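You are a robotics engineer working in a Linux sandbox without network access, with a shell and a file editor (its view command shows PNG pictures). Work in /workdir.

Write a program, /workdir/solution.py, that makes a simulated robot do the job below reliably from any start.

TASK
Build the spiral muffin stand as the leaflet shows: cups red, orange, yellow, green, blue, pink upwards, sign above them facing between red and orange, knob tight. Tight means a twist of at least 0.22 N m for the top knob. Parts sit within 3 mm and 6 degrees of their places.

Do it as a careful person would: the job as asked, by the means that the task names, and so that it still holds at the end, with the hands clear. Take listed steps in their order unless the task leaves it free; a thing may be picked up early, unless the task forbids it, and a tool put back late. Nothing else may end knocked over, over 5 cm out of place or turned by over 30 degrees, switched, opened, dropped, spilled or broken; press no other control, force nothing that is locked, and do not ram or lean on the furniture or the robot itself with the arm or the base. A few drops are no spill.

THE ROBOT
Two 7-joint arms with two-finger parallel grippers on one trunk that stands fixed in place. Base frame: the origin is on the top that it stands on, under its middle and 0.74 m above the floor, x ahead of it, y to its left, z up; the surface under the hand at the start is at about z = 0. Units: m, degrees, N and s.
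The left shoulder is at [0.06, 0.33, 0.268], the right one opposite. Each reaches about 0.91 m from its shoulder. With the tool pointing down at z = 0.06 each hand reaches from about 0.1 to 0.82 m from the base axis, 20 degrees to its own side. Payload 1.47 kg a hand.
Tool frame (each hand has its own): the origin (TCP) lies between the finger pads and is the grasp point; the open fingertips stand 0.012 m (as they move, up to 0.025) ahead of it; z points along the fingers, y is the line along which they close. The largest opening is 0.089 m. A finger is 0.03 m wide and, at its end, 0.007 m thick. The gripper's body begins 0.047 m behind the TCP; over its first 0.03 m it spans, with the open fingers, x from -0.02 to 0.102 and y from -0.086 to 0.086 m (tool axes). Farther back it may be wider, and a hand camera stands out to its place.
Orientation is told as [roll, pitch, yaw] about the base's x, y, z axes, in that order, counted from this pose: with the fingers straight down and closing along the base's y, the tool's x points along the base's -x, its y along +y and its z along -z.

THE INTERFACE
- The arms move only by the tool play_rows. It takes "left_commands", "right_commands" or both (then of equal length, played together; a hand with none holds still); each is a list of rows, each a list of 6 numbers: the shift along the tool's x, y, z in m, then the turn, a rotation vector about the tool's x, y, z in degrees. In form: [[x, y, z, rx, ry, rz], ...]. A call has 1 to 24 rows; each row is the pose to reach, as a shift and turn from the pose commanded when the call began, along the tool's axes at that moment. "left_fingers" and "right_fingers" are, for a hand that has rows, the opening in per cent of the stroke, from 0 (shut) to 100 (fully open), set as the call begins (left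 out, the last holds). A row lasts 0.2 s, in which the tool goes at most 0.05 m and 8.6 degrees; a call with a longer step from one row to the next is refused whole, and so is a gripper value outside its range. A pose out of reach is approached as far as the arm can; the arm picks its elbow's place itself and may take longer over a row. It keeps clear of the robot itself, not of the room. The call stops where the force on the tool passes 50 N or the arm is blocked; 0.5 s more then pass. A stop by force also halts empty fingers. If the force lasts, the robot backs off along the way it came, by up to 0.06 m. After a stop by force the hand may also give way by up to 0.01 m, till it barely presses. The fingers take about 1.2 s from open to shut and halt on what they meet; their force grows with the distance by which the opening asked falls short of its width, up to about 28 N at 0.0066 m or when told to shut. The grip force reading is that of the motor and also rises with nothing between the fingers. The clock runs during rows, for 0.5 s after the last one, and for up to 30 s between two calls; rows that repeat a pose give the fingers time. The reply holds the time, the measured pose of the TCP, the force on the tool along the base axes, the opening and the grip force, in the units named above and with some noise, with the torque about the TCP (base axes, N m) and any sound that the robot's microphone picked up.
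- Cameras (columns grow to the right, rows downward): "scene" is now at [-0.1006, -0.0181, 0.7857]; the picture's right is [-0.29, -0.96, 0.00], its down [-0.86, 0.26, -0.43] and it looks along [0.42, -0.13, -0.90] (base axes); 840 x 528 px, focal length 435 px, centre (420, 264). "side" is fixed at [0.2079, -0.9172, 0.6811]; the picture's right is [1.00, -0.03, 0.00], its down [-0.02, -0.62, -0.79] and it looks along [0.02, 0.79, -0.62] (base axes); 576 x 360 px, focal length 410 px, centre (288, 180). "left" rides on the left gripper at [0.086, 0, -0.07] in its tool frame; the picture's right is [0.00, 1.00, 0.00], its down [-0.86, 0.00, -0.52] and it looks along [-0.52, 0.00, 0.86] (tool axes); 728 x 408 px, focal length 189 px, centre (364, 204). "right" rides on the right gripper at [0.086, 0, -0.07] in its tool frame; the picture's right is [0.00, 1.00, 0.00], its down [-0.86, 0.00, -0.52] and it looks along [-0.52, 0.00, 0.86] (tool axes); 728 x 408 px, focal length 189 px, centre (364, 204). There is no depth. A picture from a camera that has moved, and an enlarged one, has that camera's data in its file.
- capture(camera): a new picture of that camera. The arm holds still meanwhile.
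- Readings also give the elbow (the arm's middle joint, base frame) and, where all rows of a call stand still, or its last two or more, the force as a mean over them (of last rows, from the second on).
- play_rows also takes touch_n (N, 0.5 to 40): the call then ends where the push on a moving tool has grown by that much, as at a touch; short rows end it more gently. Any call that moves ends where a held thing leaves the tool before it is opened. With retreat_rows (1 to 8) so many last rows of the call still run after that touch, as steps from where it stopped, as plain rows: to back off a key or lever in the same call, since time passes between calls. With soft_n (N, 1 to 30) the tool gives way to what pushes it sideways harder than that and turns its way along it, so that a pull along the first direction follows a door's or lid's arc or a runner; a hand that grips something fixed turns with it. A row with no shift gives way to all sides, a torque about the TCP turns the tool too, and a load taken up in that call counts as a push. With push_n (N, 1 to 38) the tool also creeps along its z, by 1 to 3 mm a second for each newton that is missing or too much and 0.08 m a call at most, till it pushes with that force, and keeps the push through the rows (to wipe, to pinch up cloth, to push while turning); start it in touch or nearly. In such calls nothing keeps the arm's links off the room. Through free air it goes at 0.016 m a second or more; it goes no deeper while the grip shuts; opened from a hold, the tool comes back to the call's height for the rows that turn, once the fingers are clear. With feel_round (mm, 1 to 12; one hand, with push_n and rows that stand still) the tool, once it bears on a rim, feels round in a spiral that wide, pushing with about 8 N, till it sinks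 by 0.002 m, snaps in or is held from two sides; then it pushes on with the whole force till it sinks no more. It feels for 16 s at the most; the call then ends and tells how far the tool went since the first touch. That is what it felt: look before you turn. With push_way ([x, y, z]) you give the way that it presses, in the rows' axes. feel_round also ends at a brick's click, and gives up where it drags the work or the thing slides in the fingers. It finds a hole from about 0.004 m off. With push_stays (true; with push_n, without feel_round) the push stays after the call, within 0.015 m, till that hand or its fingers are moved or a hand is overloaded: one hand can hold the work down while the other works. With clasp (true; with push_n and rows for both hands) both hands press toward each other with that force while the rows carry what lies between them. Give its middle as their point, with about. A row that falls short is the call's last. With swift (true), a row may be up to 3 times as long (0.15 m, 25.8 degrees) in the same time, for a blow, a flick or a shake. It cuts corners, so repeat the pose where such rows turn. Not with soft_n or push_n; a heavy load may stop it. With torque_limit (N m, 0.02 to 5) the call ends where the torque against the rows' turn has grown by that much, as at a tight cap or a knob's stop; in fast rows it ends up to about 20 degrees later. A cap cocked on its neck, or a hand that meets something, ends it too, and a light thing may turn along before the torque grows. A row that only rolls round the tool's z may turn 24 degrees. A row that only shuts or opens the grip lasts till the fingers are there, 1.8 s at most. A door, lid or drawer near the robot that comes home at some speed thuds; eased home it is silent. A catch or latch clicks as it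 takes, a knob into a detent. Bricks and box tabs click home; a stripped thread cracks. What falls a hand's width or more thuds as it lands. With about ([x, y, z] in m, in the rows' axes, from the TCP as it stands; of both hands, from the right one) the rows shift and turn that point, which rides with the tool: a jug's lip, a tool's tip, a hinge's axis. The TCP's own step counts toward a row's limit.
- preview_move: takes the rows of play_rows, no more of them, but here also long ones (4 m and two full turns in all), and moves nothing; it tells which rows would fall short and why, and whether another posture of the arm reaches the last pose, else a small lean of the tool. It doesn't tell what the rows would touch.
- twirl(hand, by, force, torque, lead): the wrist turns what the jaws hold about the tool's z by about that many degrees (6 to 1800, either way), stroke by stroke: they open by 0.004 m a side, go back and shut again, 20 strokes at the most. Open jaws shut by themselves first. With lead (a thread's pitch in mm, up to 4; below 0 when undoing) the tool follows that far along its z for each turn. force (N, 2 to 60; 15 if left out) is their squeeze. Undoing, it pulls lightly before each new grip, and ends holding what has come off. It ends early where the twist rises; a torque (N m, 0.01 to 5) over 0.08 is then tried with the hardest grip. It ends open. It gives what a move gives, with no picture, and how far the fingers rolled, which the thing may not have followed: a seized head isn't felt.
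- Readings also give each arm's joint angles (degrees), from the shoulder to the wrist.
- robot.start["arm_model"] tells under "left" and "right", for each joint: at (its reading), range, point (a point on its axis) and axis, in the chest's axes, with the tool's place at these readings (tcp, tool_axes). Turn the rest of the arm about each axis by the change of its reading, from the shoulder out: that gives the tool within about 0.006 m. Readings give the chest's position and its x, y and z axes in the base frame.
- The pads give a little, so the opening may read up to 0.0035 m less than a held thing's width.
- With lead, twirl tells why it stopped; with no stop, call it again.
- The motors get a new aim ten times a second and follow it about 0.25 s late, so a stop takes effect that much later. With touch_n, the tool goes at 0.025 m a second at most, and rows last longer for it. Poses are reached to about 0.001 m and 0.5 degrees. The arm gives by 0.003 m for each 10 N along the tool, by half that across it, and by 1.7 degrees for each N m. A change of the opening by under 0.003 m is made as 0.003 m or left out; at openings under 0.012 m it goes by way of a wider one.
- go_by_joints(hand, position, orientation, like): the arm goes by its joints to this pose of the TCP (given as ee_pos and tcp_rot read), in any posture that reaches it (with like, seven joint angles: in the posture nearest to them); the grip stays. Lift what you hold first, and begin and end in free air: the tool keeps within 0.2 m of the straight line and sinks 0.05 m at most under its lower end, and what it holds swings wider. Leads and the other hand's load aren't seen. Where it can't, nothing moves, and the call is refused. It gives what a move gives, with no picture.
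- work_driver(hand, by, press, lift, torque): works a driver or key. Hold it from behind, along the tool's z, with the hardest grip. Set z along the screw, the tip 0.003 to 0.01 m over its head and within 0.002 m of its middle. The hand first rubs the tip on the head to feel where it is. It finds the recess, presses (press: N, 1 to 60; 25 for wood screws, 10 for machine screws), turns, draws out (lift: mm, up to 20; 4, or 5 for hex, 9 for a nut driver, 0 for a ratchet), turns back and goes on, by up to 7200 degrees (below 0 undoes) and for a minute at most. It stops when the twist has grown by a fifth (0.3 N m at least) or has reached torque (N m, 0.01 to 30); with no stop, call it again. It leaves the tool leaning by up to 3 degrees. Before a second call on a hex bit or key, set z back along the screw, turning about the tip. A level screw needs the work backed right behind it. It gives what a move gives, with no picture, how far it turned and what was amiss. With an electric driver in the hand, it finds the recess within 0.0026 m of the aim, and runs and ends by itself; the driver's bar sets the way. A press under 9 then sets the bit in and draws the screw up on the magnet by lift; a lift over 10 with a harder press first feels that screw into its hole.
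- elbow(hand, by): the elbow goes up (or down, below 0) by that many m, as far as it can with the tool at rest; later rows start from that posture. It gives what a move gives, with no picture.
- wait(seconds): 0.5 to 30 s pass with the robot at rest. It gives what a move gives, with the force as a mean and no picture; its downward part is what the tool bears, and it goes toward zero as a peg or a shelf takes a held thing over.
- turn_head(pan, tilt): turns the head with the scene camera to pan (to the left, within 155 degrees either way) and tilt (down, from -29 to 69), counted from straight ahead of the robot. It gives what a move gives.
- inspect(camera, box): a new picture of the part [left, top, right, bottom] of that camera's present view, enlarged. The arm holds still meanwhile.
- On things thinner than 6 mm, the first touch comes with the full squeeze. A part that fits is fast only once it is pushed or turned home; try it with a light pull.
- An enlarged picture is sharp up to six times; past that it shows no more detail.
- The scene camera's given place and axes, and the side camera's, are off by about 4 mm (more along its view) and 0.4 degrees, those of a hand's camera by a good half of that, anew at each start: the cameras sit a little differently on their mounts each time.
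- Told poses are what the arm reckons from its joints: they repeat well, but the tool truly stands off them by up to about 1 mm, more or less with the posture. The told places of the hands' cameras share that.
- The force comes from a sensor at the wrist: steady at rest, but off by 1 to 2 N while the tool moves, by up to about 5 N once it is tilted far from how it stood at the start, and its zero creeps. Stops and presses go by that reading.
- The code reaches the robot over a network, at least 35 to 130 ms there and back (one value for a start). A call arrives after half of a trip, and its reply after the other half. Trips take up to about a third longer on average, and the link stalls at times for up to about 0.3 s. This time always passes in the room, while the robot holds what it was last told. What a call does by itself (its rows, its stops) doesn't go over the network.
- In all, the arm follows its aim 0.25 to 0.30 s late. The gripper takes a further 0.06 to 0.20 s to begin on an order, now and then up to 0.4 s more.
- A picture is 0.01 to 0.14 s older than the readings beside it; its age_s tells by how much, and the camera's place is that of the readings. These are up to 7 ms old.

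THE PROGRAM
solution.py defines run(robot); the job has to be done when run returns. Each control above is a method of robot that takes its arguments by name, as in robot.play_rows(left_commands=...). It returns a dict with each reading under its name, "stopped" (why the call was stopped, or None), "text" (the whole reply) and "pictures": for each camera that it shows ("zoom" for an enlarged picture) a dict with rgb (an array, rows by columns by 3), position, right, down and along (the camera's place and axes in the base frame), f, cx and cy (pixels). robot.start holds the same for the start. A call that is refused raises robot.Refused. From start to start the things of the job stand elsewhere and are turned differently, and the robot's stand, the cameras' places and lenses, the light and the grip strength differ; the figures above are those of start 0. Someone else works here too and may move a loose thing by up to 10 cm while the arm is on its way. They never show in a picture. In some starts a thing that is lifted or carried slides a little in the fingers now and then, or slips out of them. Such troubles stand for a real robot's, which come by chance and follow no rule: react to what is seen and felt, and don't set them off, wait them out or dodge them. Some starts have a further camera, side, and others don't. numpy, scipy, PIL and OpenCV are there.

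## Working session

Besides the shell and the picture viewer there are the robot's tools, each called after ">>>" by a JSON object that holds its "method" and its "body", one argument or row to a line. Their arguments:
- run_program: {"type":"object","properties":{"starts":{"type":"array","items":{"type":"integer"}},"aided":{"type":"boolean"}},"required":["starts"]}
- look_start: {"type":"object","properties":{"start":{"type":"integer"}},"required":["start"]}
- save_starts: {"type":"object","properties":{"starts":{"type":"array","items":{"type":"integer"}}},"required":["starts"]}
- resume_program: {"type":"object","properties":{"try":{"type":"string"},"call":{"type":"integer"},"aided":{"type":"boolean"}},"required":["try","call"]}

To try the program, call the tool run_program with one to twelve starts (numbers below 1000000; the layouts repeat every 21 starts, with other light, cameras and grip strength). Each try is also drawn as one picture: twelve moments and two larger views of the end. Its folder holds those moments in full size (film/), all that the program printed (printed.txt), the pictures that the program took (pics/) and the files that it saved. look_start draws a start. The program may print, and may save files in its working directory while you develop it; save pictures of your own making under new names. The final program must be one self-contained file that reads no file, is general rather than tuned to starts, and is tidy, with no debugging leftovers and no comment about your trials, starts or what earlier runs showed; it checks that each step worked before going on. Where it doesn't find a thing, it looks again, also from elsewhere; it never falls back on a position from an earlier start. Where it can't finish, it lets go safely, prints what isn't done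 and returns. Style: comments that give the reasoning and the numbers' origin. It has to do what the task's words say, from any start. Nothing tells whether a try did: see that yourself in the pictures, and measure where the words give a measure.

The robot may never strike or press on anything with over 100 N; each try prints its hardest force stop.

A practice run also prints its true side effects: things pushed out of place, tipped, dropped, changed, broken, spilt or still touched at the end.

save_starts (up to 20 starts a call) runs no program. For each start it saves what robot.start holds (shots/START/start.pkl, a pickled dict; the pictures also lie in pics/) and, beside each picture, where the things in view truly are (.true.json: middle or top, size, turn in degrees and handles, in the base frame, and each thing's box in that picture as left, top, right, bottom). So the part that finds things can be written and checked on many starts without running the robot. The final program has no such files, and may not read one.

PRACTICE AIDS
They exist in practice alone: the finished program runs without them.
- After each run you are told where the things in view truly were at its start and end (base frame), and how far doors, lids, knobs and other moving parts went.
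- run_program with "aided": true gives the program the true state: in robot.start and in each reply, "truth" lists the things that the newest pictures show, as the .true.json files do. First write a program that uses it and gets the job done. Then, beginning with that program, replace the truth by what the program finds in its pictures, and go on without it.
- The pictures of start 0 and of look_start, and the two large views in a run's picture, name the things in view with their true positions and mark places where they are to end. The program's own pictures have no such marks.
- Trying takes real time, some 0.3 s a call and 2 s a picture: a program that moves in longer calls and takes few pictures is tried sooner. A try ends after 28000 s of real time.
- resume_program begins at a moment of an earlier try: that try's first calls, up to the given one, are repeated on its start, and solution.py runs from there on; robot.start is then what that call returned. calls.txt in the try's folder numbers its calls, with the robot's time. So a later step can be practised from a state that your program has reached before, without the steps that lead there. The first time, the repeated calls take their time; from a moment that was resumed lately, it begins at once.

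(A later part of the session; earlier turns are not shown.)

```bash
cd /workdir && cat src/j_job.py
```

```text
# ---------------------------------------------------------------------------------------------
# The job.
# ---------------------------------------------------------------------------------------------
TWIST = 0.3  # N m for the knob: the 0.22 asked for, and a margin for the sensor
THREAD = 1.25  # mm, the pitch of the M8 stud
THREAD_LENGTH = 0.008  # the knob's way from where the thread takes it to its seat
GUARD = 8  # N: a move in what should be free air ends at this touch, well over the sensor's errors


@dataclass
class Load:
    hand: str
    part: Part
    pose: np.ndarray  # in the tool's frame

    def outline(self):
        return apply(self.pose, self.part.kind.shape.points[::8])


@dataclass
class Visit:
    """A hand's way down to something, which it also has to leave by."""
    hand: str
    opening: float
    entry: np.ndarray  # the tool's pose where it began
    sideways: bool  # whether it slides in from the side at the lower end


class Job(Planner):
    def __init__(self, robot):
        super().__init__(robot)
        self.load = None
        self.way_out = None  # the Visit that a hand is on
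        self.zero = np.zeros(3)  # the force reading with the load in free air

    # ----- Moving -----

    def begin_visit(self, hand, joints, goal, kind, sideways=False):
        """Brings the hand to these joint angles, from which it can come straight down to the goal."""
        load = self.load.outline() if self.load else None
        try:
            self.travel(hand, joints, load)
            if not (self.room.descends(hand, goal, opening_for(kind), load) and self.rig.reaches(hand, goal)):
                raise NoWay(f"the {hand} hand can't get down to its place")
        except NoWay:
            self.room.barred[hand].append(goal)
            raise
        self.way_out = Visit(hand, opening_for(kind), self.rig.tool(hand), sideways)
        self.track_load()

    def end_visit(self, **options):
        """Back the way that the hand came: out sideways and 3 mm off the table, if need be, and straight up."""
        hand, entry, stop = self.way_out.hand, self.way_out.entry, None
        tool = self.rig.tool(hand)
        if self.way_out.sideways:
            tool = shifted(backed(tool, (entry - tool)[:2, 3] @ unit(tool[:2, 0])), 0.003 * UP)
            stop = self.rig.glide(hand, tool, 0.005, touch_n=GUARD)
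        stop = stop or self.rig.glide(hand, shifted(tool, max(entry[2, 3] - tool[2, 3], 0) * UP), 0.02, **options)
        self.track_load()
        if stop:
            raise Trouble(f"the {hand} hand was stopped on its way up: {stop}")
        self.way_out = None

    def track_load(self):
        """Keeps the load's pose up to date. The opening may read 3.5 mm short; at 6 mm the load is gone."""
        if self.load:
            part, hand = self.load.part, self.load.hand
            part.pose = self.rig.tool(hand) @ self.load.pose
            if self.rig.width(hand) < part.kind.width - 0.006:
                self.load = None
                self.upset.add(part.name)
                raise Trouble(f"the {part.name} slipped out of the fingers")

    def move_load(self, pose, *pace, **options):
        """A straight move that brings the load to that pose. Gives the reason of a stop, or None."""
        stop = self.rig.glide(self.load.hand, pose @ inverse(self.load.pose), *pace, **options)
        self.track_load()
        return stop

    # ----- Taking a part -----

    def locate(self, hand, part, reach):
        """Measures a part on the table from close by, where it also shows which way up it lies."""
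        near = [other for other in self.room.parts if other is not part and apart(other.pose, part.pose) < 0.16]
        view = self.look(hand, apply(part.pose, part.kind.shape.points), reach + 0.008, near)
        score, pose = fit_lying(view, part, reach)
        needed = max([0.45] + [fit_lying(view, rival, reach)[0] - 0.05 for rival in part.rivals])
        trace("locate", part.name, pose, score, "needed", needed, "moved", change_of(inverse(part.pose) @ pose), truth_error(part, pose))
        trace_fit("locate " + part.name, [view], part.kind.shape, pose)
        if score < needed:
            self.refuted.append(copy.copy(part))
            raise Trouble(f"the {part.name} does not lie as it was seen")
        part.pose, part.rivals = pose, ()

    def fetch(self, plan):
        """Takes the part and carries it to where its straight way down begins."""
        rig, hand, part, kind = self.rig, plan.hand, plan.part, plan.kind
        self.room.rests, part.kind = plan.rests, kind
        trace("PLAN", part.name, hand, plan.cost, part.pose, "grasp", plan.grasp[:3, 2], "back", plan.back)
        landing, part.pose = plan.landing(), part.pose @ upright(0, 0, 0, plan.spin)
        rig.jaws(hand, opening_for(kind))
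        self.begin_visit(hand, plan.fetch_joints, landing, kind, bool(plan.back))
        # It is looked at again just before the fingers go round it, as someone may have moved it meanwhile.
        over = 0.0 if plan.back else max(kind.height + 0.012, 0.03)
        for reach, back, height, row in ((0.012, plan.back, over, 0.005), (0.004, 0.0, 0.0, 0.004)):
            self.locate(hand, part, reach)
            if rig.glide(hand, shifted(backed(part.pose @ plan.grasp, back), height * UP), row, touch_n=4):
                raise Trouble(f"something is in the way of the fingers at the {part.name}")
        if not alike(rig.tool(hand), part.pose @ plan.grasp, 0.003):
            trace("short", change_of(inverse(part.pose @ plan.grasp) @ rig.tool(hand)), rig.joints(hand), rig.state["text"])
            self.room.barred[hand].append(landing)
            raise NoWay(f"the {hand} hand falls short of the {part.name}")
        rig.jaws(hand, 0.0)
        trace("gripped", rig.width(hand), rig.state[hand + "_grasp_force"], rig.force(hand), "off", change_of(inverse(part.pose @ plan.grasp) @ rig.tool(hand)))
        if not -0.004 < rig.width(hand) - kind.width < 0.002:
            self.refuted.append(copy.copy(part))
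            raise Trouble(f"the fingers did not close on the {part.name}")
        self.load = Load(hand, part, inverse(rig.tool(hand)) @ part.pose)
        self.load.pose[1, 3] -= apply(self.load.pose, (kind.middle, 0, kind.height))[1]  # the fingers have centred it
        self.room.parts.remove(part)
        self.end_visit()
        self.begin_visit(hand, plan.place_joints, plan.target @ plan.grasp, kind)

    def check_grip(self, view, target):
        """Measures how the load sits in the fingers. If it has slid, it is taken anew unless the fit
        is a very good one and the hand still has room at the target."""
        hand, part, pose = self.load.hand, self.load.part, self.load.pose
        frame = pose_of(apply(pose, part.kind.height * UP), turn("y", np.degrees(np.arctan2(pose[0, 2], pose[2, 2]))))
        shape = Group([Part(part.name, part.kind, pose)], frame)
        score, fitted = fit_held(view.from_tool(), shape, frame, part.kind)
        trace("in hand", part.name, change_of(inverse(frame) @ fitted), score, self.rig.width(hand), truth_error(part, view.tool @ pose))
        trace_fit("held " + part.name, [view.from_tool()], shape, fitted)
        if score < 0.4:
            raise Trouble(f"the {part.name} is not seen in the fingers as it was gripped")
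        self.load.pose = fitted @ inverse(frame) @ pose
        self.track_load()
        if not alike(fitted, frame, 0.003):
            goal, opening = target @ inverse(self.load.pose), opening_for(part.kind)
            gap = self.room.hand_gaps(hand, goal[None], opening, None, self.bearers(target), HOVER - target[2, 3])[0][0]
            if score < 0.65 or gap < 0.004 or not self.room.descends(hand, goal, opening, self.load.outline()):
                raise Trouble(f"the {part.name} has slid too far in the fingers")

    # ----- Putting it on -----

    def line_up(self, place):
        """Measures the post, or a cup's peg, from two heights, in the same pictures as the load, so
        that the camera's errors cancel. Leaves the load just over it, and gives its target."""
        part, foot, target, views = self.load.part, self.stand[0], self.stand[0].pose @ place, []
        if part.kind is CUP:
            marks = self.bearers(target)
            frame, heights = marks[0].pose @ upright(PEG_OUT, 0, PEG_SEAT, 0), (0.1, 0.055)
        else:
            marks = [other for other in self.stand[1:] if other.kind in (POST, THIN, SIGN)]
            frame, heights = foot.pose @ upright(0, 0, POST_TIP - 0.01, 0), (0.065, 0.025)
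        for height in heights:
            if self.move_load(pose_of(frame[:3, 3] + height * UP, target[:3, :3]), 0.005, touch_n=GUARD):
                self.room.barred[self.load.hand].append(target @ inverse(self.load.pose))
                raise Trouble(f"something is in the way of the {part.name}")
            shown = np.r_[apply(part.pose, part.kind.shape.points), [frame[:3, 3] - 0.02 * UP]]
            views.append(self.look(self.load.hand, shown, 0.012))
            self.check_grip(views[-1], target)
            views[-1].blockers += [(each.kind.shape, each.pose) for each in (*self.stand, part) if each not in marks]
        shape = Group(marks, frame)
        pose = search(views[0], shape, [frame], 0.008, 0.0007)[1]
        pose = refine(views, shape, pose, np.array([0.003, 0.003, 0.001, 0, 0, 0.5]))[0]
        trace("line up", part.name, change_of(inverse(frame) @ pose), *(support(view, shape, pose) for view in views))
        trace_fit("line up " + part.name, views, shape, pose)
        if max(support(view, shape, pose) for view in views) < 0.35:
            self.calibrated.clear()
            raise Trouble(f"the place for the {part.name} is not where it was seen")
        if part.kind is CUP:
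            # The arm's model lies just inside its rounded edges, which puts the fit 1.2 % too near.
            pose = shifted(pose, 0.012 * (pose - views[-1].pose)[:3, 3] * (1, 1, 0))
            target = pose_of(pose[:3, 3], target[:3, :3])
        else:
            self.move_stand(upright(*pose[:2, 3], 0, yaw_of(pose)))
            target = shifted(foot.pose @ place, (pose[2, 3] - frame[2, 3]) * UP)
        for _ in range(2):  # the second move takes out what the first one missed
            self.move_load(pose_of(pose[:3, 3] + 0.014 * UP, target[:3, :3]))
        return target

    def tool_at(self, height):
        """The tool's pose with its load let down to that height."""
        return shifted(self.rig.tool(self.load.hand), (height - self.load.part.pose[2, 3]) * UP)

    def push(self):
        return self.rig.force(self.load.hand) - self.zero

    def feel_down(self, height, limit):
        """Lets the load down in steps of 2 mm at the most, till it is at that height or stands firm
        against limit newtons. The arm gives 0.25 mm a newton downwards and 0.15 sideways; each
        step gives way a little more than that to the sideways push, so the post leads the load."""
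        part, stalls = self.load.part, 0
        while part.pose[2, 3] > height and stalls < 3:
            before, push = part.pose[2, 3], self.push()
            self.move_load(shifted(part.pose, 0.0002 * push * (1, 1, 0) - min(0.00025 * (limit - push[2]), 0.002) * UP))
            trace("  feel", part.pose[2, 3], self.push(), np.array(self.rig.state[self.load.hand + "_wrist_torque"]))
            stalls = stalls + 1 if before - part.pose[2, 3] < 0.0003 else 0
        return part.pose[2, 3] <= height

    def run_down(self, height, touch):
        """Lets the load down quickly, in stretches of 40 mm; tells whether it met nothing."""
        part = self.load.part
        while part.pose[2, 3] > height + 0.001:
            way = 0.0002 * self.push() * (1, 1, 0) - min(part.pose[2, 3] - height, 0.04) * UP
            stop = self.move_load(shifted(part.pose, way), 0.005 if touch > 5 else 0.002, touch_n=touch)
            trace("  run", part.pose[2, 3], self.push(), np.array(self.rig.state[self.load.hand + "_wrist_torque"]), "touch" if stop else "")
            if stop:
                return False
        return True

    def slide_on(self, seat):
        """The post's tapered tip centres a part, but one that is turned too far stops on its
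        shoulder; it is then tried 4, 8 and 12 degrees to either side."""
        part = self.load.part
        if not self.run_down(POST_SHOULDER + 0.005, 4) and part.pose[2, 3] > POST_TIP - 0.008:
            raise Trouble(f"the {part.name} has missed the post")
        for twist in (4, -8, 12, -16, 20, -24, None):
            if self.feel_down(max(POST_SHOULDER - 0.005, seat - 0.001), 8) or part.pose[2, 3] < seat + 0.001:
                break
            if twist is None:
                raise Trouble(f"the {part.name} does not go onto the post")
            self.move_load(shifted(part.pose, 0.004 * UP) @ upright(0, 0, 0, twist))
        while not self.run_down(seat + 0.003, 9):
            if not self.feel_down(max(part.pose[2, 3] - 0.005, seat + 0.003), 12):
                self.room.barred[self.load.hand].append(self.tool_at(seat))
                raise Trouble(f"the {part.name} sticks on the post")
        if seat < POST_SHOULDER - 0.005:
            self.feel_down(seat - 0.002, 4)

    def peg_on(self, seat):
        """A cup's socket and the knob's bore find their peg from about 1.2 mm off; if the part stops
        on the peg's tip, places round that are tried."""
        part, aim = self.load.part, self.load.part.pose
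        for shift in (np.zeros(3), *(0.0016 * RING[::2])):
            self.move_load(shifted(aim, shift))
            self.run_down(seat + 0.003, 3)
            if part.pose[2, 3] < seat + 0.006:
                self.feel_down(seat - 0.002, 3)
            if part.pose[2, 3] < seat + 0.002:
                return
            self.move_load(shifted(part.pose, (aim[2, 3] - part.pose[2, 3]) * UP))
        raise Trouble(f"the {part.name} does not go onto its peg")

    def screw_on(self, seat):
        """Sets the knob on the stud and turns it, three turns at a time; about six bring it home.
        The hand drifts meanwhile, so it is set back to the knob's axis and height each time."""
        rig, hand = self.rig, self.load.hand
        self.peg_on(seat + THREAD_LENGTH)
        trace("knob touches", self.load.part.pose)
        home, self.load = self.tool_at(seat), None
        for height in (THREAD_LENGTH / 2, 0, 0, 0, 0, 0):
            stop = rig.call("twirl", hand=hand, by=1080, force=15, torque=TWIST, lead=THREAD)
            trace("twirl", stop, rig.tool(hand)[:3, 3], rig.state.get("fingers rolled"))
            if stop and "rose to the torque" in stop:
                return
            if stop and "nothing" in stop:
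                raise Trouble("the knob has come off the stud")
            self.let_go()
            rolled = turn("z", yaw_of(rig.tool(hand) @ inverse(home)))
            rig.glide(hand, pose_of(home[:3, 3] + height * UP, rolled @ home[:3, :3]))
        raise Trouble("the knob does not get tight")

    def let_go(self):
        self.load = None
        self.rig.jaws(self.way_out.hand, self.way_out.opening)

    def set_down(self, place):
        """Lowers the load till it touches the table, and leaves it there."""
        part = self.load.part
        self.move_load(shifted(place, 0.02 * UP))
        self.zero = self.rig.force(self.load.hand)
        self.run_down(place[2, 3] - 0.005, 3)
        self.let_go()
        part.pose, part.kind = place, ARM if part.kind is ARM_END else part.kind
        self.room.parts.append(part)
        self.end_visit()

    def check_seat(self, hand, part, target):
        """Looks whether a part sits within the 3 mm and 6 degrees allowed; if so its step is done."""
        shape, view = part.kind.shape, self.look(hand, apply(target, part.kind.shape.points), 0.01, self.stand)
        on_peg, on_post = (0.001, 0.001, 0.002, 2, 2, 0), (0.0003, 0.0003, 0.002, 0, 0.5, 2 * bool(part.kind.period))
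        pose = refine([view], shape, target, np.array(on_peg if part.kind is CUP else on_post), 0.003)[0]
        shift, angle = distance(target, pose)
        trace("seat", part.name, change_of(inverse(target) @ pose), support(view, shape, pose), truth_error(part, target))
        trace_fit("seat " + part.name, [view], shape, pose)
        if support(view, shape, pose) < 0.35 or shift > 0.003 or angle > 6:
            raise Trouble(f"the {part.name} is not seen in its place")
        part.pose = upright(*target[:3, 3], yaw_of(pose))
        self.stand.append(part)
        self.room.parts.append(part)
        self.todo.remove(self.step)

    def is_gone(self, hand, cup):
        """Whether the hand's camera has the cup's place in view, but no cup there."""
        others = [part for part in self.stand if part is not cup]
        view = self.look(hand, apply(cup.pose, CUP.shape.points), 0.01, others)
        pose = search(view, CUP.shape, [cup.pose], 0.004, 0.001)[1]
        pose = refine([view], CUP.shape, pose, np.array([0.001, 0.001, 0.002, 0, 0, 0]))[0]
        trace("cup", cup.name, change_of(inverse(cup.pose) @ pose), view.shows(cup), support(view, CUP.shape, pose))
        trace_fit("cup", [view], CUP.shape, pose)
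        return view.shows(cup) > 0.5 and support(view, CUP.shape, pose) < 0.35

    def check_cups(self):
        """Only its weight holds a cup, so all are looked over from above before the sign, at the end
        and after any trouble. Gives those that are gone from their pegs; they are to do again."""
        eye, axes = self.stand[0].pose[:3, 3] + 0.46 * UP, [tool_axes(way, -15) for way in range(0, 360, 30)]
        cups, gone = [part for part in self.stand if part.kind is CUP], []
        for hand in sorted(self.calibrated):
            if cups and self.place_camera(hand, [eye] * len(axes), axes):
                gone = [cup for cup in cups if self.is_gone(hand, cup)]
                break
        for cup in gone:
            self.stand.remove(cup)
            self.todo.append(TURNS[cup.name])
            self.upset.add(cup.name)
        return gone

    def put_on(self):
        """Does the next step with the load."""
        hand, part = self.load.hand, self.load.part
        target = self.line_up(STEPS[self.step][1])
        self.zero = self.rig.force(hand)
        if part.kind is KNOB:
            self.screw_on(target[2, 3])
        elif part.kind is CUP:
            self.peg_on(target[2, 3])
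        else:
            self.slide_on(target[2, 3])
        self.let_go()
        self.rig.glide(hand, shifted(self.rig.tool(hand), 0.05 * UP), 0.015)
        self.check_seat(hand, part, target)
        self.end_visit()
        if self.step in (TURNS["sign"], len(STEPS)) and (gone := self.check_cups()):
            raise Trouble(f"the {gone[0].name} is no longer on its peg")

    # ----- The whole job -----

    def shift_stand(self, pose):
        """Carries the stand by two flats at the top of its post, 4 mm over the table. Tells whether a hand could."""
        rig, foot, options = self.rig, self.stand[0], []
        grasps = np.array([pose_of(POST_SHOULDER * UP, tool_axes(azimuth, 0)) for azimuth in range(30, 360, 60)])
        for hand in HANDS:
            costs, entries = self.room.visits(hand, foot.pose @ grasps, 0.08, opening_for(POST), spared=self.stand)
            onward, _ = self.room.visits(hand, pose @ grasps, 0.08, opening_for(POST), spared=self.stand)
            options += zip(costs + onward, [hand] * len(grasps), entries, grasps)
        cost, hand, joints, grasp = min(options, key=lambda option: option[0])
        if np.isinf(cost):
            return False
        rig.jaws(hand, opening_for(POST))
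        self.begin_visit(hand, joints, foot.pose @ grasp, POST)
        if rig.glide(hand, foot.pose @ grasp, 0.005, touch_n=4):
            raise Trouble("something is in the way of the fingers at the post")
        rig.jaws(hand, 0.0)
        trace("post gripped", rig.width(hand), rig.force(hand))
        self.calibrated.clear()
        # The stand weighs 13 N, so the table has it back once the push has grown by 8 N.
        for place, lift, feel in ((foot.pose, 0.004, {}), (pose, 0.004, {}), (pose, -0.008, {"touch_n": 8})):
            stop = rig.glide(hand, shifted(place @ grasp, lift * UP), 0.002, **feel)
            trace("  carried", rig.tool(hand), rig.width(hand), rig.force(hand), np.array(rig.state[hand + "_wrist_torque"]))
            self.move_stand(upright(*rig.tool(hand)[:2, 3], 0, yaw_of(rig.tool(hand) @ inverse(grasp))))
            if stop and not feel:
                raise Trouble(f"the stand could not be carried: {stop}")
        self.let_go()
        self.end_visit()
        return True

    def free_hands(self):
        """Back into free air with empty hands; a load goes back onto the table."""
        with contextlib.suppress(Trouble):
            self.track_load()
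            if self.way_out and self.load:
                self.end_visit(touch_n=12)  # what sticks on the post is left there, or the stand would be lifted
        if self.way_out:
            self.let_go()
            self.end_visit()
        if self.load:
            hand, kind = self.load.hand, self.load.part.kind
            places = self.free_places(kind)[:100]
            costs, entries = self.room.visits(hand, places @ inverse(self.load.pose), LIFT, opening_for(kind),
                                              np.array([self.load.outline()] * len(places)))
            if not np.isfinite(costs.min()):
                raise Trouble(f"there is no place to put the {self.load.part.name} down")
            self.begin_visit(hand, entries[costs.argmin()], places[costs.argmin()] @ inverse(self.load.pose), kind)
            self.set_down(places[costs.argmin()])

    def recount(self):
        """If the next part is missing from the table, it may have slid into its place on the stand."""
        name, place = STEPS[self.step]
        if name != "knob" and sum(part.name == name for part in self.loose) <= TURNS[name] - self.step:
            target, ways = self.stand[0].pose @ place, np.arange(0, 360, 30.0)
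            eyes = target[:3, 3] * (1, 1, 0) - 0.12 * heading(ways) + 0.35 * UP
            for hand in sorted(self.calibrated):
                if self.place_camera(hand, eyes, [tool_axes(way, 0) for way in ways]):
                    with contextlib.suppress(Trouble):
                        return self.check_seat(hand, Part(name, KIT[name], target), target)

    def get_ready(self):
        """At the start and after any trouble: empty hands, and a new look at everything."""
        self.free_hands()
        if not self.stand:
            self.first_look()
        self.choose_rests()
        self.check_cups()
        self.survey([STEPS[step][0] for step in self.todo])
        self.recount()
        if self.step < 2:
            self.choose_spiral()
        if (place := self.roomier_place()) is not None and self.shift_stand(place):
            self.get_ready()

    def build(self):
        """Goes on for as long as eight attempts or moves at the most lead to each further step."""
        ready, attempts = False, [0] * len(STEPS)
        while self.todo:
            plan, attempts[self.step] = None, attempts[self.step] + 1
            try:
                if not ready:
                    self.get_ready()
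                    ready = True
                plan = self.next_move()
                self.fetch(plan)
                if stands_on_table(plan.target):
                    self.set_down(plan.target)
                    ready = not plan.kind.fallen
                else:
                    self.put_on()
            except Trouble as trouble:
                trace("TROUBLE", trouble)
                ready = False
                if plan and not isinstance(trouble, NoWay):
                    self.upset.add(plan.part.name)
                if self.todo and attempts[self.step] >= 8:
                    raise


def run(robot):
    job = Job(robot)
    try:
        job.build()
        print("The muffin stand is built.")
    except Exception as error:  # whatever went wrong, the hands still have to let go safely
        trace(traceback.format_exc())
        print(f"Gave up: {error}. Not done: {', '.join(STEPS[step][0] for step in sorted(job.todo))}.")
    for clear in (job.free_hands, *(functools.partial(job.rest, hand) for hand in HANDS)):
        try:
            clear()
        except Trouble as trouble:
            print(f"While the hands were cleared away: {trouble}.")
```

```bash
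cd /workdir && grep -nE "^ *[0-9.]+ #(5[2-9][0-9]|6[0-9][0-9]) " runs/043_start198/log.txt | cut -c1-230 | head -150
```

```text
298: 710.8 #520 PLAN green cup right 1.402 <206.4 85.9 0.0 y0.0 l0.0> grasp [-0.25 0.433 -0.866] back 0
299: 715.3 #521 route right [[13, -22, 33, 117, -3, 97, -46], [42, 30, 27, 103, -1, 78, 25]]
300: 717.1 #522    swing off right [30 8 29 109 -2 86 -5] [25 9 34 109 -3 86 -4]
301: 718.6 #526 locate green cup <204.4 87.0 0.4 y105.0 l0.0> 1 needed 0.45 moved [1.60 1.67 0.36 mm 0.00 0.00 0.00] 
302: 720.9 #528 locate green cup <204.3 87.0 0.2 y105.0 l0.0> 0.9734 needed 0.45 moved [0.05 0.06 -0.12 mm 0.00 0.00 0.00] 
303: 725.8 #530 gripped 0.0568 24.9 [0.4 -0.2 0.2] off [-0.74 0.49 -0.61 mm 0.05 -0.20 -0.09]
304: 727.2 #531 route right [[41, 31, 28, 103, -2, 78, 25], [43, -26, 16, 123, -9, 108, -33]]
305: 733.7 #536 in hand green cup [-0.05 0.09 -0.23 mm 0.02 0.24 -0.00] 0.9028 0.0568 
306: 736.6 #538 in hand green cup [0.12 0.15 0.42 mm 0.02 -0.06 0.00] 0.8938 0.0568 
307: 736.6 #538 line up green cup [-1.65 -1.17 -0.92 mm 0.00 0.00 -0.54] 0.5437 0.3567
308: 742.0 #542   run 0.1307 [-0.2 -0.4 1.9] [0.05 0.05 -0.01] touch
309: 745.8 #545   run 0.1308 [0.1 -0.2 2.2] [-0.01 0.09 -0.04] touch
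310: 749.6 #548   run 0.1308 [-0.1 0.2 1.2] [-0.04 0.09 -0.04] touch
311: 753.5 #551   run 0.131 [-0.6 0.1 1.5] [-0.01 0.07 -0.01] touch
312: 757.3 #554   run 0.1312 [-0.2 -0.1 0.8] [0.02 0.07 -0.02] touch
313: 761.2 #557   run 0.1309 [-0.3 -0.3 2] [0.05 0.05 0] touch
314: 765.0 #560   run 0.1311 [-0.3 -0.2 1] [0.05 0.06 -0.01] touch
315: 766.0 #561 TROUBLE the green cup does not go onto its peg
316: 773.4 #563 route right [[40, -27, 18, 123, -9, 108, -34], [-19, 20, 16, 106, 21, 73, 48], [-20, 30, 17, 102, 18, 67, 47]]
317: 783.3 #570   run -0.0003819 [0.2 -0.1 0.3] [0.12 0.04 0.02] touch
318: 786.0 #572 route right [[-19, 30, 16, 102, 18, 67, 47], [-15, -20, 0, 55, 0, 145, 0]]
319: 790.7 #575 route left [[-86, -20, -2, 55, -1, 145, 2], [-8, -18, 66, 104, 18, 69, -5]]
320: 796.7 #581 cup red cup [1.13 -0.02 0.90 mm 0.00 0.00 0.00] 0.9667 1
321: 796.7 #582 cup orange cup [0.72 -0.20 -0.02 mm 0.00 0.00 0.00] 0.9667 1
322: 796.7 #583 cup yellow cup [-0.34 -0.15 -0.90 mm 0.00 0.00 0.00] 0.9778 1
323: 796.7 #583 route left [[-9, -19, 66, 104, 19, 69, -6], [37, -38, 21, 118, 4, 86, 35]]
324: 799.5 #586 route left [[37, -38, 21, 118, 4, 86, 35], [-90, -20, 0, 55, 0, 145, 0]]
325: 807.2 #590 route right [[-15, -20, 0, 55, 0, 145, 0], [-17, -67, -3, 131, -3, 100, 0]]
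326: 811.1 #594 stock 2 views; missing [] errors [] fallen []
327: 811.1 #594 spiral 0 [0.6, 0.8, 0.4, 0.4]
328: 811.1 #594 PLAN green cup right 1.416 <559.6 -280.2 0.0 y0.0 l0.0> grasp [-0.171 0.2962 -0.9397] back 0
329: 822.5 #595 route right [[-17, -67, -3, 131, -3, 100, 0], [4, 31, 4, 96, -5, 73, -5]]
330: 826.8 #600 locate green cup <560.7 -279.7 0.2 y75.0 l0.0> 0.9899 needed 0.45 moved [0.80 -0.90 0.17 mm 0.00 0.00 0.00] 
331: 829.9 #602 locate green cup <560.4 -279.6 0.1 y75.0 l0.0> 0.9732 needed 0.45 moved [-0.02 0.37 -0.09 mm 0.00 0.00 0.00] 
332: 834.7 #604 gripped 0.0572 24.1 [0.6 -0.6 0.2] off [-0.24 -0.10 -0.37 mm 0.17 0.30 -0.09]
333: 836.1 #605 route right [[4, 31, 4, 96, -5, 73, -6], [-7, 19, -1, 105, -7, 74, -20], [33, -35, 19, 127, -2, 102, -41]]
334: 839.5 #607    swing off right [13 -8 9 116 -5 88 -30] [8 -8 14 116 -4 88 -30]
335: 846.4 #612 in hand green cup [-0.44 -0.11 -0.47 mm 0.01 -0.32 -0.00] 0.936 0.056 
336: 849.1 #614 in hand green cup [-0.08 0.08 0.16 mm 0.01 -0.25 -0.00] 0.9085 0.056 
337: 849.1 #614 line up green cup [-1.71 -1.77 -0.43 mm 0.00 0.00 -0.33] 0.5312 0.3972
338: 855.3 #618   run 0.1312 [-0.2 0.4 1.5] [0.04 0.06 -0.01] touch
339: 859.2 #621   run 0.1311 [0.2 0.1 2] [-0.02 0.08 -0.02] touch
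340: 863.3 #624   run 0.1289 [-0.6 0.4 0.2] [0.06 0.06 -0.01] touch
341: 864.3 #625   feel 0.129 [-0.5 0.4 0.1] [0.05 0.06 -0.01]
342: 865.3 #626   feel 0.1279 [-0.5 0.3 -0.1] [0.02 0.03 0]
343: 866.3 #627   feel 0.1268 [-0.1 0.2 0.3] [0.04 0.04 -0.01]
344: 867.3 #628   feel 0.1269 [-0.2 0.3 0.4] [0.02 0.04 -0.01]
345: 868.3 #629   feel 0.1257 [0 0.1 0.1] [0.02 0.06 -0.01]
346: 869.3 #630   feel 0.1247 [-0.1 -0.1 0] [0.06 0.04 -0.01]
347: 870.3 #631   feel 0.1247 [-0.2 -0.1 0] [0.05 0.03 0]
348: 871.3 #632   feel 0.1235 [-0.1 0.2 0] [0 0.05 0]
349: 872.3 #633   feel 0.1228 [-0.3 0 0.7] [0.06 0.01 0]
350: 873.3 #634   feel 0.1228 [-0.1 0 0.6] [0.06 0.03 0]
351: 874.4 #635   feel 0.1225 [0 0.1 2] [0.03 0 0.01]
352: 875.4 #636   feel 0.1225 [-0.2 0 2.1] [0.03 -0.02 0]
353: 876.4 #637   feel 0.1221 [-0.1 -0.2 2.8] [0.04 -0.03 0.01]
354: 879.2 #640 seat green cup [0.11 -0.57 -3.45 mm -0.23 -1.12 -0.00] 0.5403 
355: 879.2 #640 TROUBLE the green cup is not seen in its place
356: 882.3 #643 route right [[34, -36, 18, 128, -2, 101, -41], [-15, -20, 0, 55, 0, 145, 0]]
357: 885.9 #645 route left [[-86, -20, -2, 55, -1, 145, 2], [-8, -18, 66, 104, 18, 69, -5]]
358: 890.9 #651 cup red cup [1.00 -0.24 0.63 mm 0.00 0.00 0.00] 0.9667 1
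359: 890.9 #652 cup orange cup [0.67 -0.41 -0.04 mm 0.00 0.00 0.00] 0.9667 1
360: 890.9 #653 cup yellow cup [-0.33 0.01 -1.05 mm 0.00 0.00 0.00] 0.9778 1
361: 890.9 #653 route left [[-9, -19, 67, 104, 18, 69, -5], [37, -38, 21, 118, 4, 86, 35]]
362: 893.4 #656 route left [[37, -38, 21, 118, 4, 86, 35], [-90, -20, 0, 55, 0, 145, 0]]
363: 900.4 #660 route right [[-14, -20, 0, 55, 0, 145, 0], [-17, -67, -3, 131, -3, 100, 0]]
364: 903.5 #664 route right [[-17, -67, -3, 131, -3, 101, 0], [-46, -44, -33, 115, -11, 95, -55]]
365: 911.2 #668 route right [[-46, -45, -34, 115, -11, 95, -54], [-15, -20, 0, 55, 0, 145, 0]]
366: 915.8 #670 route left [[-86, -20, -1, 55, -1, 145, 2], [44, -55, -12, 122, 4, 121, -120]]
367: 920.8 #674 route left [[46, -55, -12, 122, 3, 121, -119], [-90, -20, 0, 55, 0, 145, 0]]
368: 926.2 #676 route right [[-14, -20, 0, 55, 0, 145, 0], [38, -35, 9, 114, 20, 106, -110]]
369: 930.0 #680 route right [[40, -35, 8, 114, 19, 105, -109], [50, -64, -23, 118, -10, 131, -125]]
370: 933.4 #683 route right [[49, -64, -23, 118, -10, 131, -126], [-3, -34, -13, 117, 1, 84, -35]]
371: 939.3 #687 route right [[-3, -34, -13, 117, 1, 84, -35], [-13, -24, 45, 103, 14, 79, 10]]
372: 945.7 #691 route right [[-12, -24, 44, 104, 14, 79, 11], [-15, -20, 0, 55, 0, 145, 0]]
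373: 952.6 #693 route left [[-86, -20, -2, 55, -1, 145, 2], [2, -65, 5, 131, 3, 99, 5]]
374: 956.0 #697 route left [[2, -65, 4, 131, 3, 99, 5], [-90, -20, 0, 55, 0, 145, 0]]
375: 961.4 #699    swing off left [-90 -20 0 55 0 145 0] [-86 -20 -2 55 -1 145 2]
376: 961.4 #699 route right [[-15, -20, 0, 55, 0, 145, 0], [-37, -25, -24, 109, 0, 82, -40]]
```

```bash
cd /workdir && ls runs/043_start198 | head -5; ls runs/043_start198 | wc -l; grep -h "line up.*cup" runs/043_*/log.txt | awk '{print $0}' | cut -c1-120 | sort -k14 -n | head -30; for d in runs/043_*; do echo $d $(grep -c "run 0.*touch" $d/log.txt); done; cat dev/hooks.py | head -80
```

```text
calls.txt
film
film.png
fit001.jpg
fit001.pkl
318
 849.1 #614 line up green cup [-1.71 -1.77 -0.43 mm 0.00 0.00 -0.33] 0.5312 0.3972
 736.6 #538 line up green cup [-1.65 -1.17 -0.92 mm 0.00 0.00 -0.54] 0.5437 0.3567
 762.3 #527 line up yellow cup [0.29 -0.30 0.22 mm 0.00 0.00 0.19] 0.6779 0.7725
 804.6 #574 line up blue cup [0.23 0.43 0.15 mm 0.00 0.00 0.54] 0.6908 0.6957
 689.0 #488 line up orange cup [1.70 1.80 0.13 mm 0.00 0.00 0.89] 0.7219 0.7685
 638.6 #462 line up orange cup [0.94 0.07 0.19 mm 0.00 0.00 0.61] 0.7423 0.8122
 883.9 #617 line up blue cup [1.63 0.76 0.12 mm 0.00 0.00 0.55] 0.7507 0.7171
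 940.6 #606 line up red cup [0.86 1.04 0.29 mm 0.00 0.00 0.50] 0.7529 0.7674
 870.7 #600 line up blue cup [0.18 1.22 -0.80 mm 0.00 0.00 0.91] 0.754 0.7508
 623.2 #454 line up orange cup [0.56 0.65 0.09 mm 0.00 0.00 0.86] 0.7542 0.7692
 709.2 #487 line up orange cup [1.11 0.14 0.08 mm 0.00 0.00 -0.09] 0.7667 0.6749
 598.4 #420 line up red cup [0.53 -0.98 1.06 mm 0.00 0.00 0.29] 0.7685 0.5622
 708.7 #483 line up orange cup [0.39 -0.51 0.02 mm 0.00 0.00 0.32] 0.7717 0.6599
1023.4 #741 line up blue cup [0.04 0.11 -0.11 mm 0.00 0.00 -0.01] 0.7727 0.7619
 764.2 #516 line up orange cup [0.45 -0.06 -0.15 mm 0.00 0.00 0.21] 0.7743 0.773
 770.2 #527 line up yellow cup [0.90 -1.07 -0.09 mm 0.00 0.00 -0.55] 0.7767 0.7362
 936.4 #657 line up pink cup [0.83 1.16 0.12 mm 0.00 0.00 0.52] 0.7811 0.7784
1150.1 #738 line up yellow cup [0.63 1.03 0.16 mm 0.00 0.00 0.58] 0.7886 0.7186
 810.0 #574 line up blue cup [1.32 0.69 -0.05 mm 0.00 0.00 0.55] 0.7961 0.7756
1314.9 #857 line up pink cup [0.42 1.82 -0.68 mm 0.00 0.00 1.12] 0.7971 0.755
 653.0 #459 line up orange cup [0.44 1.87 -0.21 mm 0.00 0.00 0.75] 0.798 0.7537
 821.0 #571 line up green cup [0.82 1.92 0.07 mm 0.00 0.00 0.60] 0.8 0.7005
 823.9 #632 line up pink cup [0.35 -0.10 -0.25 mm 0.00 0.00 0.66] 0.8065 0.7174
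 645.0 #442 line up red cup [0.18 -0.71 0.31 mm 0.00 0.00 -0.65] 0.8168 0.8677
 643.8 #440 line up red cup [0.62 -1.04 0.55 mm 0.00 0.00 -0.39] 0.8182 0.6952
 702.0 #486 line up orange cup [-0.75 1.81 -0.29 mm 0.00 0.00 0.27] 0.8197 0.8529
 815.9 #553 line up yellow cup [0.47 0.99 -0.06 mm 0.00 0.00 0.72] 0.8232 0.8287
 624.5 #431 line up red cup [0.19 1.05 -0.24 mm 0.00 0.00 0.62] 0.8234 0.9027
 859.4 #617 line up pink cup [-0.56 -1.36 -0.22 mm 0.00 0.00 -0.34] 0.824 0.8085
 867.7 #590 line up green cup [1.38 -0.88 0.10 mm 0.00 0.00 -0.86] 0.8261 0.633
runs/043_start190 7
runs/043_start191 0
runs/043_start193 3
runs/043_start194 1
runs/043_start198 10
runs/043_start200 1
runs/043_start202 0
runs/043_start203 0
runs/043_start204 4
runs/043_start206 2
runs/043_start208 3
runs/043_start210 0


import pickle, time, traceback
_LOG = open("log.txt", "w"); _S = {"rig": None, "truth": {}, "n": 0, "t0": time.time()}
def _fmt(a):
    if isinstance(a, np.ndarray):
        if a.shape == (4, 4): return "<%.1f %.1f %.1f y%.1f l%.1f>" % (*a[:3, 3] * 1000, yaw_of(a), lean_of(a))
        if a.shape == (6,): return "[%.2f %.2f %.2f mm %.2f %.2f %.2f]" % (*a[:3] * 1000, *a[3:])
        return "[" + " ".join("%.4g" % x for x in a.ravel().round(4)) + "]"
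    return "%.4g" % a if isinstance(a, (float, np.floating)) else str(a)
def trace(*a):
    r = _S["rig"]; _LOG.write("%6.1f #%d %s\n" % (r.state["time"] if r else 0, _S.get("calls", 0), " ".join(map(_fmt, a)))); _LOG.flush()
def trace_fit(tag, views, shape, pose):
    for v in views:
        im = v.rgb[..., ::-1].copy()
        for u in v.edges(shape, pose)[1]: cv2.circle(im, (int(round(u[0] * 4)), int(round(u[1] * 4))), 4, (0, 255, 0), -1, cv2.LINE_AA, 2)
        _S["n"] += 1; cv2.putText(im, "%d %s" % (_S["n"], tag), (3, 16), 0, .6, (0, 255, 255), 2); cv2.imwrite("fit%03d.jpg" % _S["n"], im, [1, 88])
    keep = [dict(rgb=cv2.imencode(".png", v.rgb)[1], f=v.f, centre=v.centre, told=v.told, pose=v.pose, wood=v.wood, camera=v.camera, balls=v.balls,
                 blockers=[(_name_of(s), p) for s, p in v.blockers]) for v in views]
    members = [(_name_of(s), p) for s, p in getattr(shape, "members", [(shape, np.eye(4))])]
    pickle.dump(dict(tag=tag, views=keep, members=members, pose=pose, truth=_S["rig"].state.get("truth")), open("fit%03d.pkl" % _S["n"], "wb"))
def _name_of(shape):
    for n, k in {**KIT, "post": POST}.items():
        if k.shape is shape: return n
        for i, f in enumerate(FALLEN.get(k, ())):
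            if f.shape is shape: return ("fallen", n, i)
    return ("hand", [o for o in np.arange(0, 91) / 1000 if _S["hands"].get(round(o, 3)) is shape])
_S["hands"] = {}
_hand_shape = hand_shape
def hand_shape(o):
    _S["hands"][round(o, 3)] = _hand_shape(o); return _hand_shape(o)
def trace_stock(found, names, views):
    miss = list(names); [miss.remove(p.name) for p in found]; E = []
    for p in found:
        c = [t for t in _S["truth"].values() if p.name in t["name"]]
        if c: E.append(min(np.linalg.norm(np.array(t["centre"][:2]) - apply(p.pose, (0.0415 if p.name == "arm" else 0, 0, 0))[:2]) for t in c) * 1000)
    trace("stock", len(views), "views; missing", miss, "errors", np.round(E, 1), "fallen", [(p.name, FALLEN[KIT[p.name]].index(p.kind), _fmt(p.pose)) for p in found if p.kind.fallen])
    for v in views:
        im = v.rgb[..., ::-1].copy()
        for p in found:
            for u in v.edges(p.kind.shape, p.pose)[1][::3]: cv2.circle(im, (int(round(u[0] * 4)), int(round(u[1] * 4))), 2, (0, 255, 0), -1, cv2.LINE_AA, 2)
        _S["n"] += 1; cv2.putText(im, "%d stock" % _S["n"], (3, 16), 0, .6, (0, 255, 255), 2); cv2.imwrite("fit%03d.jpg" % _S["n"], im, [1, 88])
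_call = Rig.call
def _logged_call(self, control, **arguments):
    _S["rig"] = self; _S["calls"] = _S.get("calls", 0) + 1
    stop = _call(self, control, **arguments)
    if control in ("capture", "inspect"):
        for t in self.state.get("truth") or []: _S["truth"][(t["name"], tuple(np.round(t["centre"], 2)))] = t
    if stop and "as much as was asked" not in stop: trace("   STOP", control, stop)
    if "sound" in self.state and self.state["sound"]: trace("   SOUND", self.state.pop("sound"))
    return stop
Rig.call = _logged_call
_run = run
def run(robot):
    try: _run(robot)
    except Exception: trace(traceback.format_exc()); print("EXC", traceback.format_exc()[-300:])
    trace("END real %.0f s" % (time.time() - _S["t0"]))
def truth_error(part, pose):
    L = [t for t in _S["rig"].state.get("truth") or [] if part.name.split()[0] in t["name"] and part.name.split()[-1] in t["name"]]
    if not L or part.kind.fallen: return ""
    k = part.kind; P = k.shape.points; c = apply(pose, (0.0415 if k is ARM else 0.00125 if k is SIGN else 0, 0, P[:, 2].max() / 2))
    t = min(L, key=lambda t: np.linalg.norm(t["centre"] - c)); d = (np.array(t["centre"]) - c) * 1000
    return "TRUE(%.1f %.1f %.1f y%.1f)" % (*d, wrap(t["yaw"] - 90 * (k is SIGN) - yaw_of(pose), k.period) if k.period else 0)
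def trace_swing(hand, goal, actual):
    if np.abs(goal - actual).max() > 4: trace("   swing off", hand, goal.round(), actual.round())
def trace_watch(view, shape, old, pose, here, there, shown, rim):
    _S.setdefault("watch", []).append((here, there))
    if there > here + 0.05 or here < 0.3 or view.camera != "scene":
        trace("   watch", view.camera, here, there, shown, rim, (pose - old)[:2, 3]); trace_fit("watch", [view], shape, pose)
_run2 = run
def run(robot):
    _run2(robot); W = np.array(_S.get("watch", [(0, 0)])); trace("watch here min/med", W[:, 0].min(), np.median(W[:, 0]), "gain max", (W[:, 1] - W[:, 0]).max())
_next_move = Planner.next_move
def _saved_move(self):
    r = self.rig
    pickle.dump(dict(parts=[(p.name, p.pose, self.stand.index(p) if p in self.stand else -1, FALLEN[KIT[p.name]].index(p.kind) if p.kind.fallen else -1) for p in self.room.parts], upset=self.upset, mounts=r.mounts, rests=self.room.rests, 
                     heights=self.room.heights, state={k: v for k, v in r.state.items() if k != "pictures"}, calibrated=self.calibrated), open("state%03d.pkl" % _S["calls"], "wb"))
    if not _S.get("saved"): _S["saved"] = 1; pickle.dump(dict(r.robot.start), open("start.pkl", "wb"))
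    return _next_move(self)
Planner.next_move = _saved_move
```

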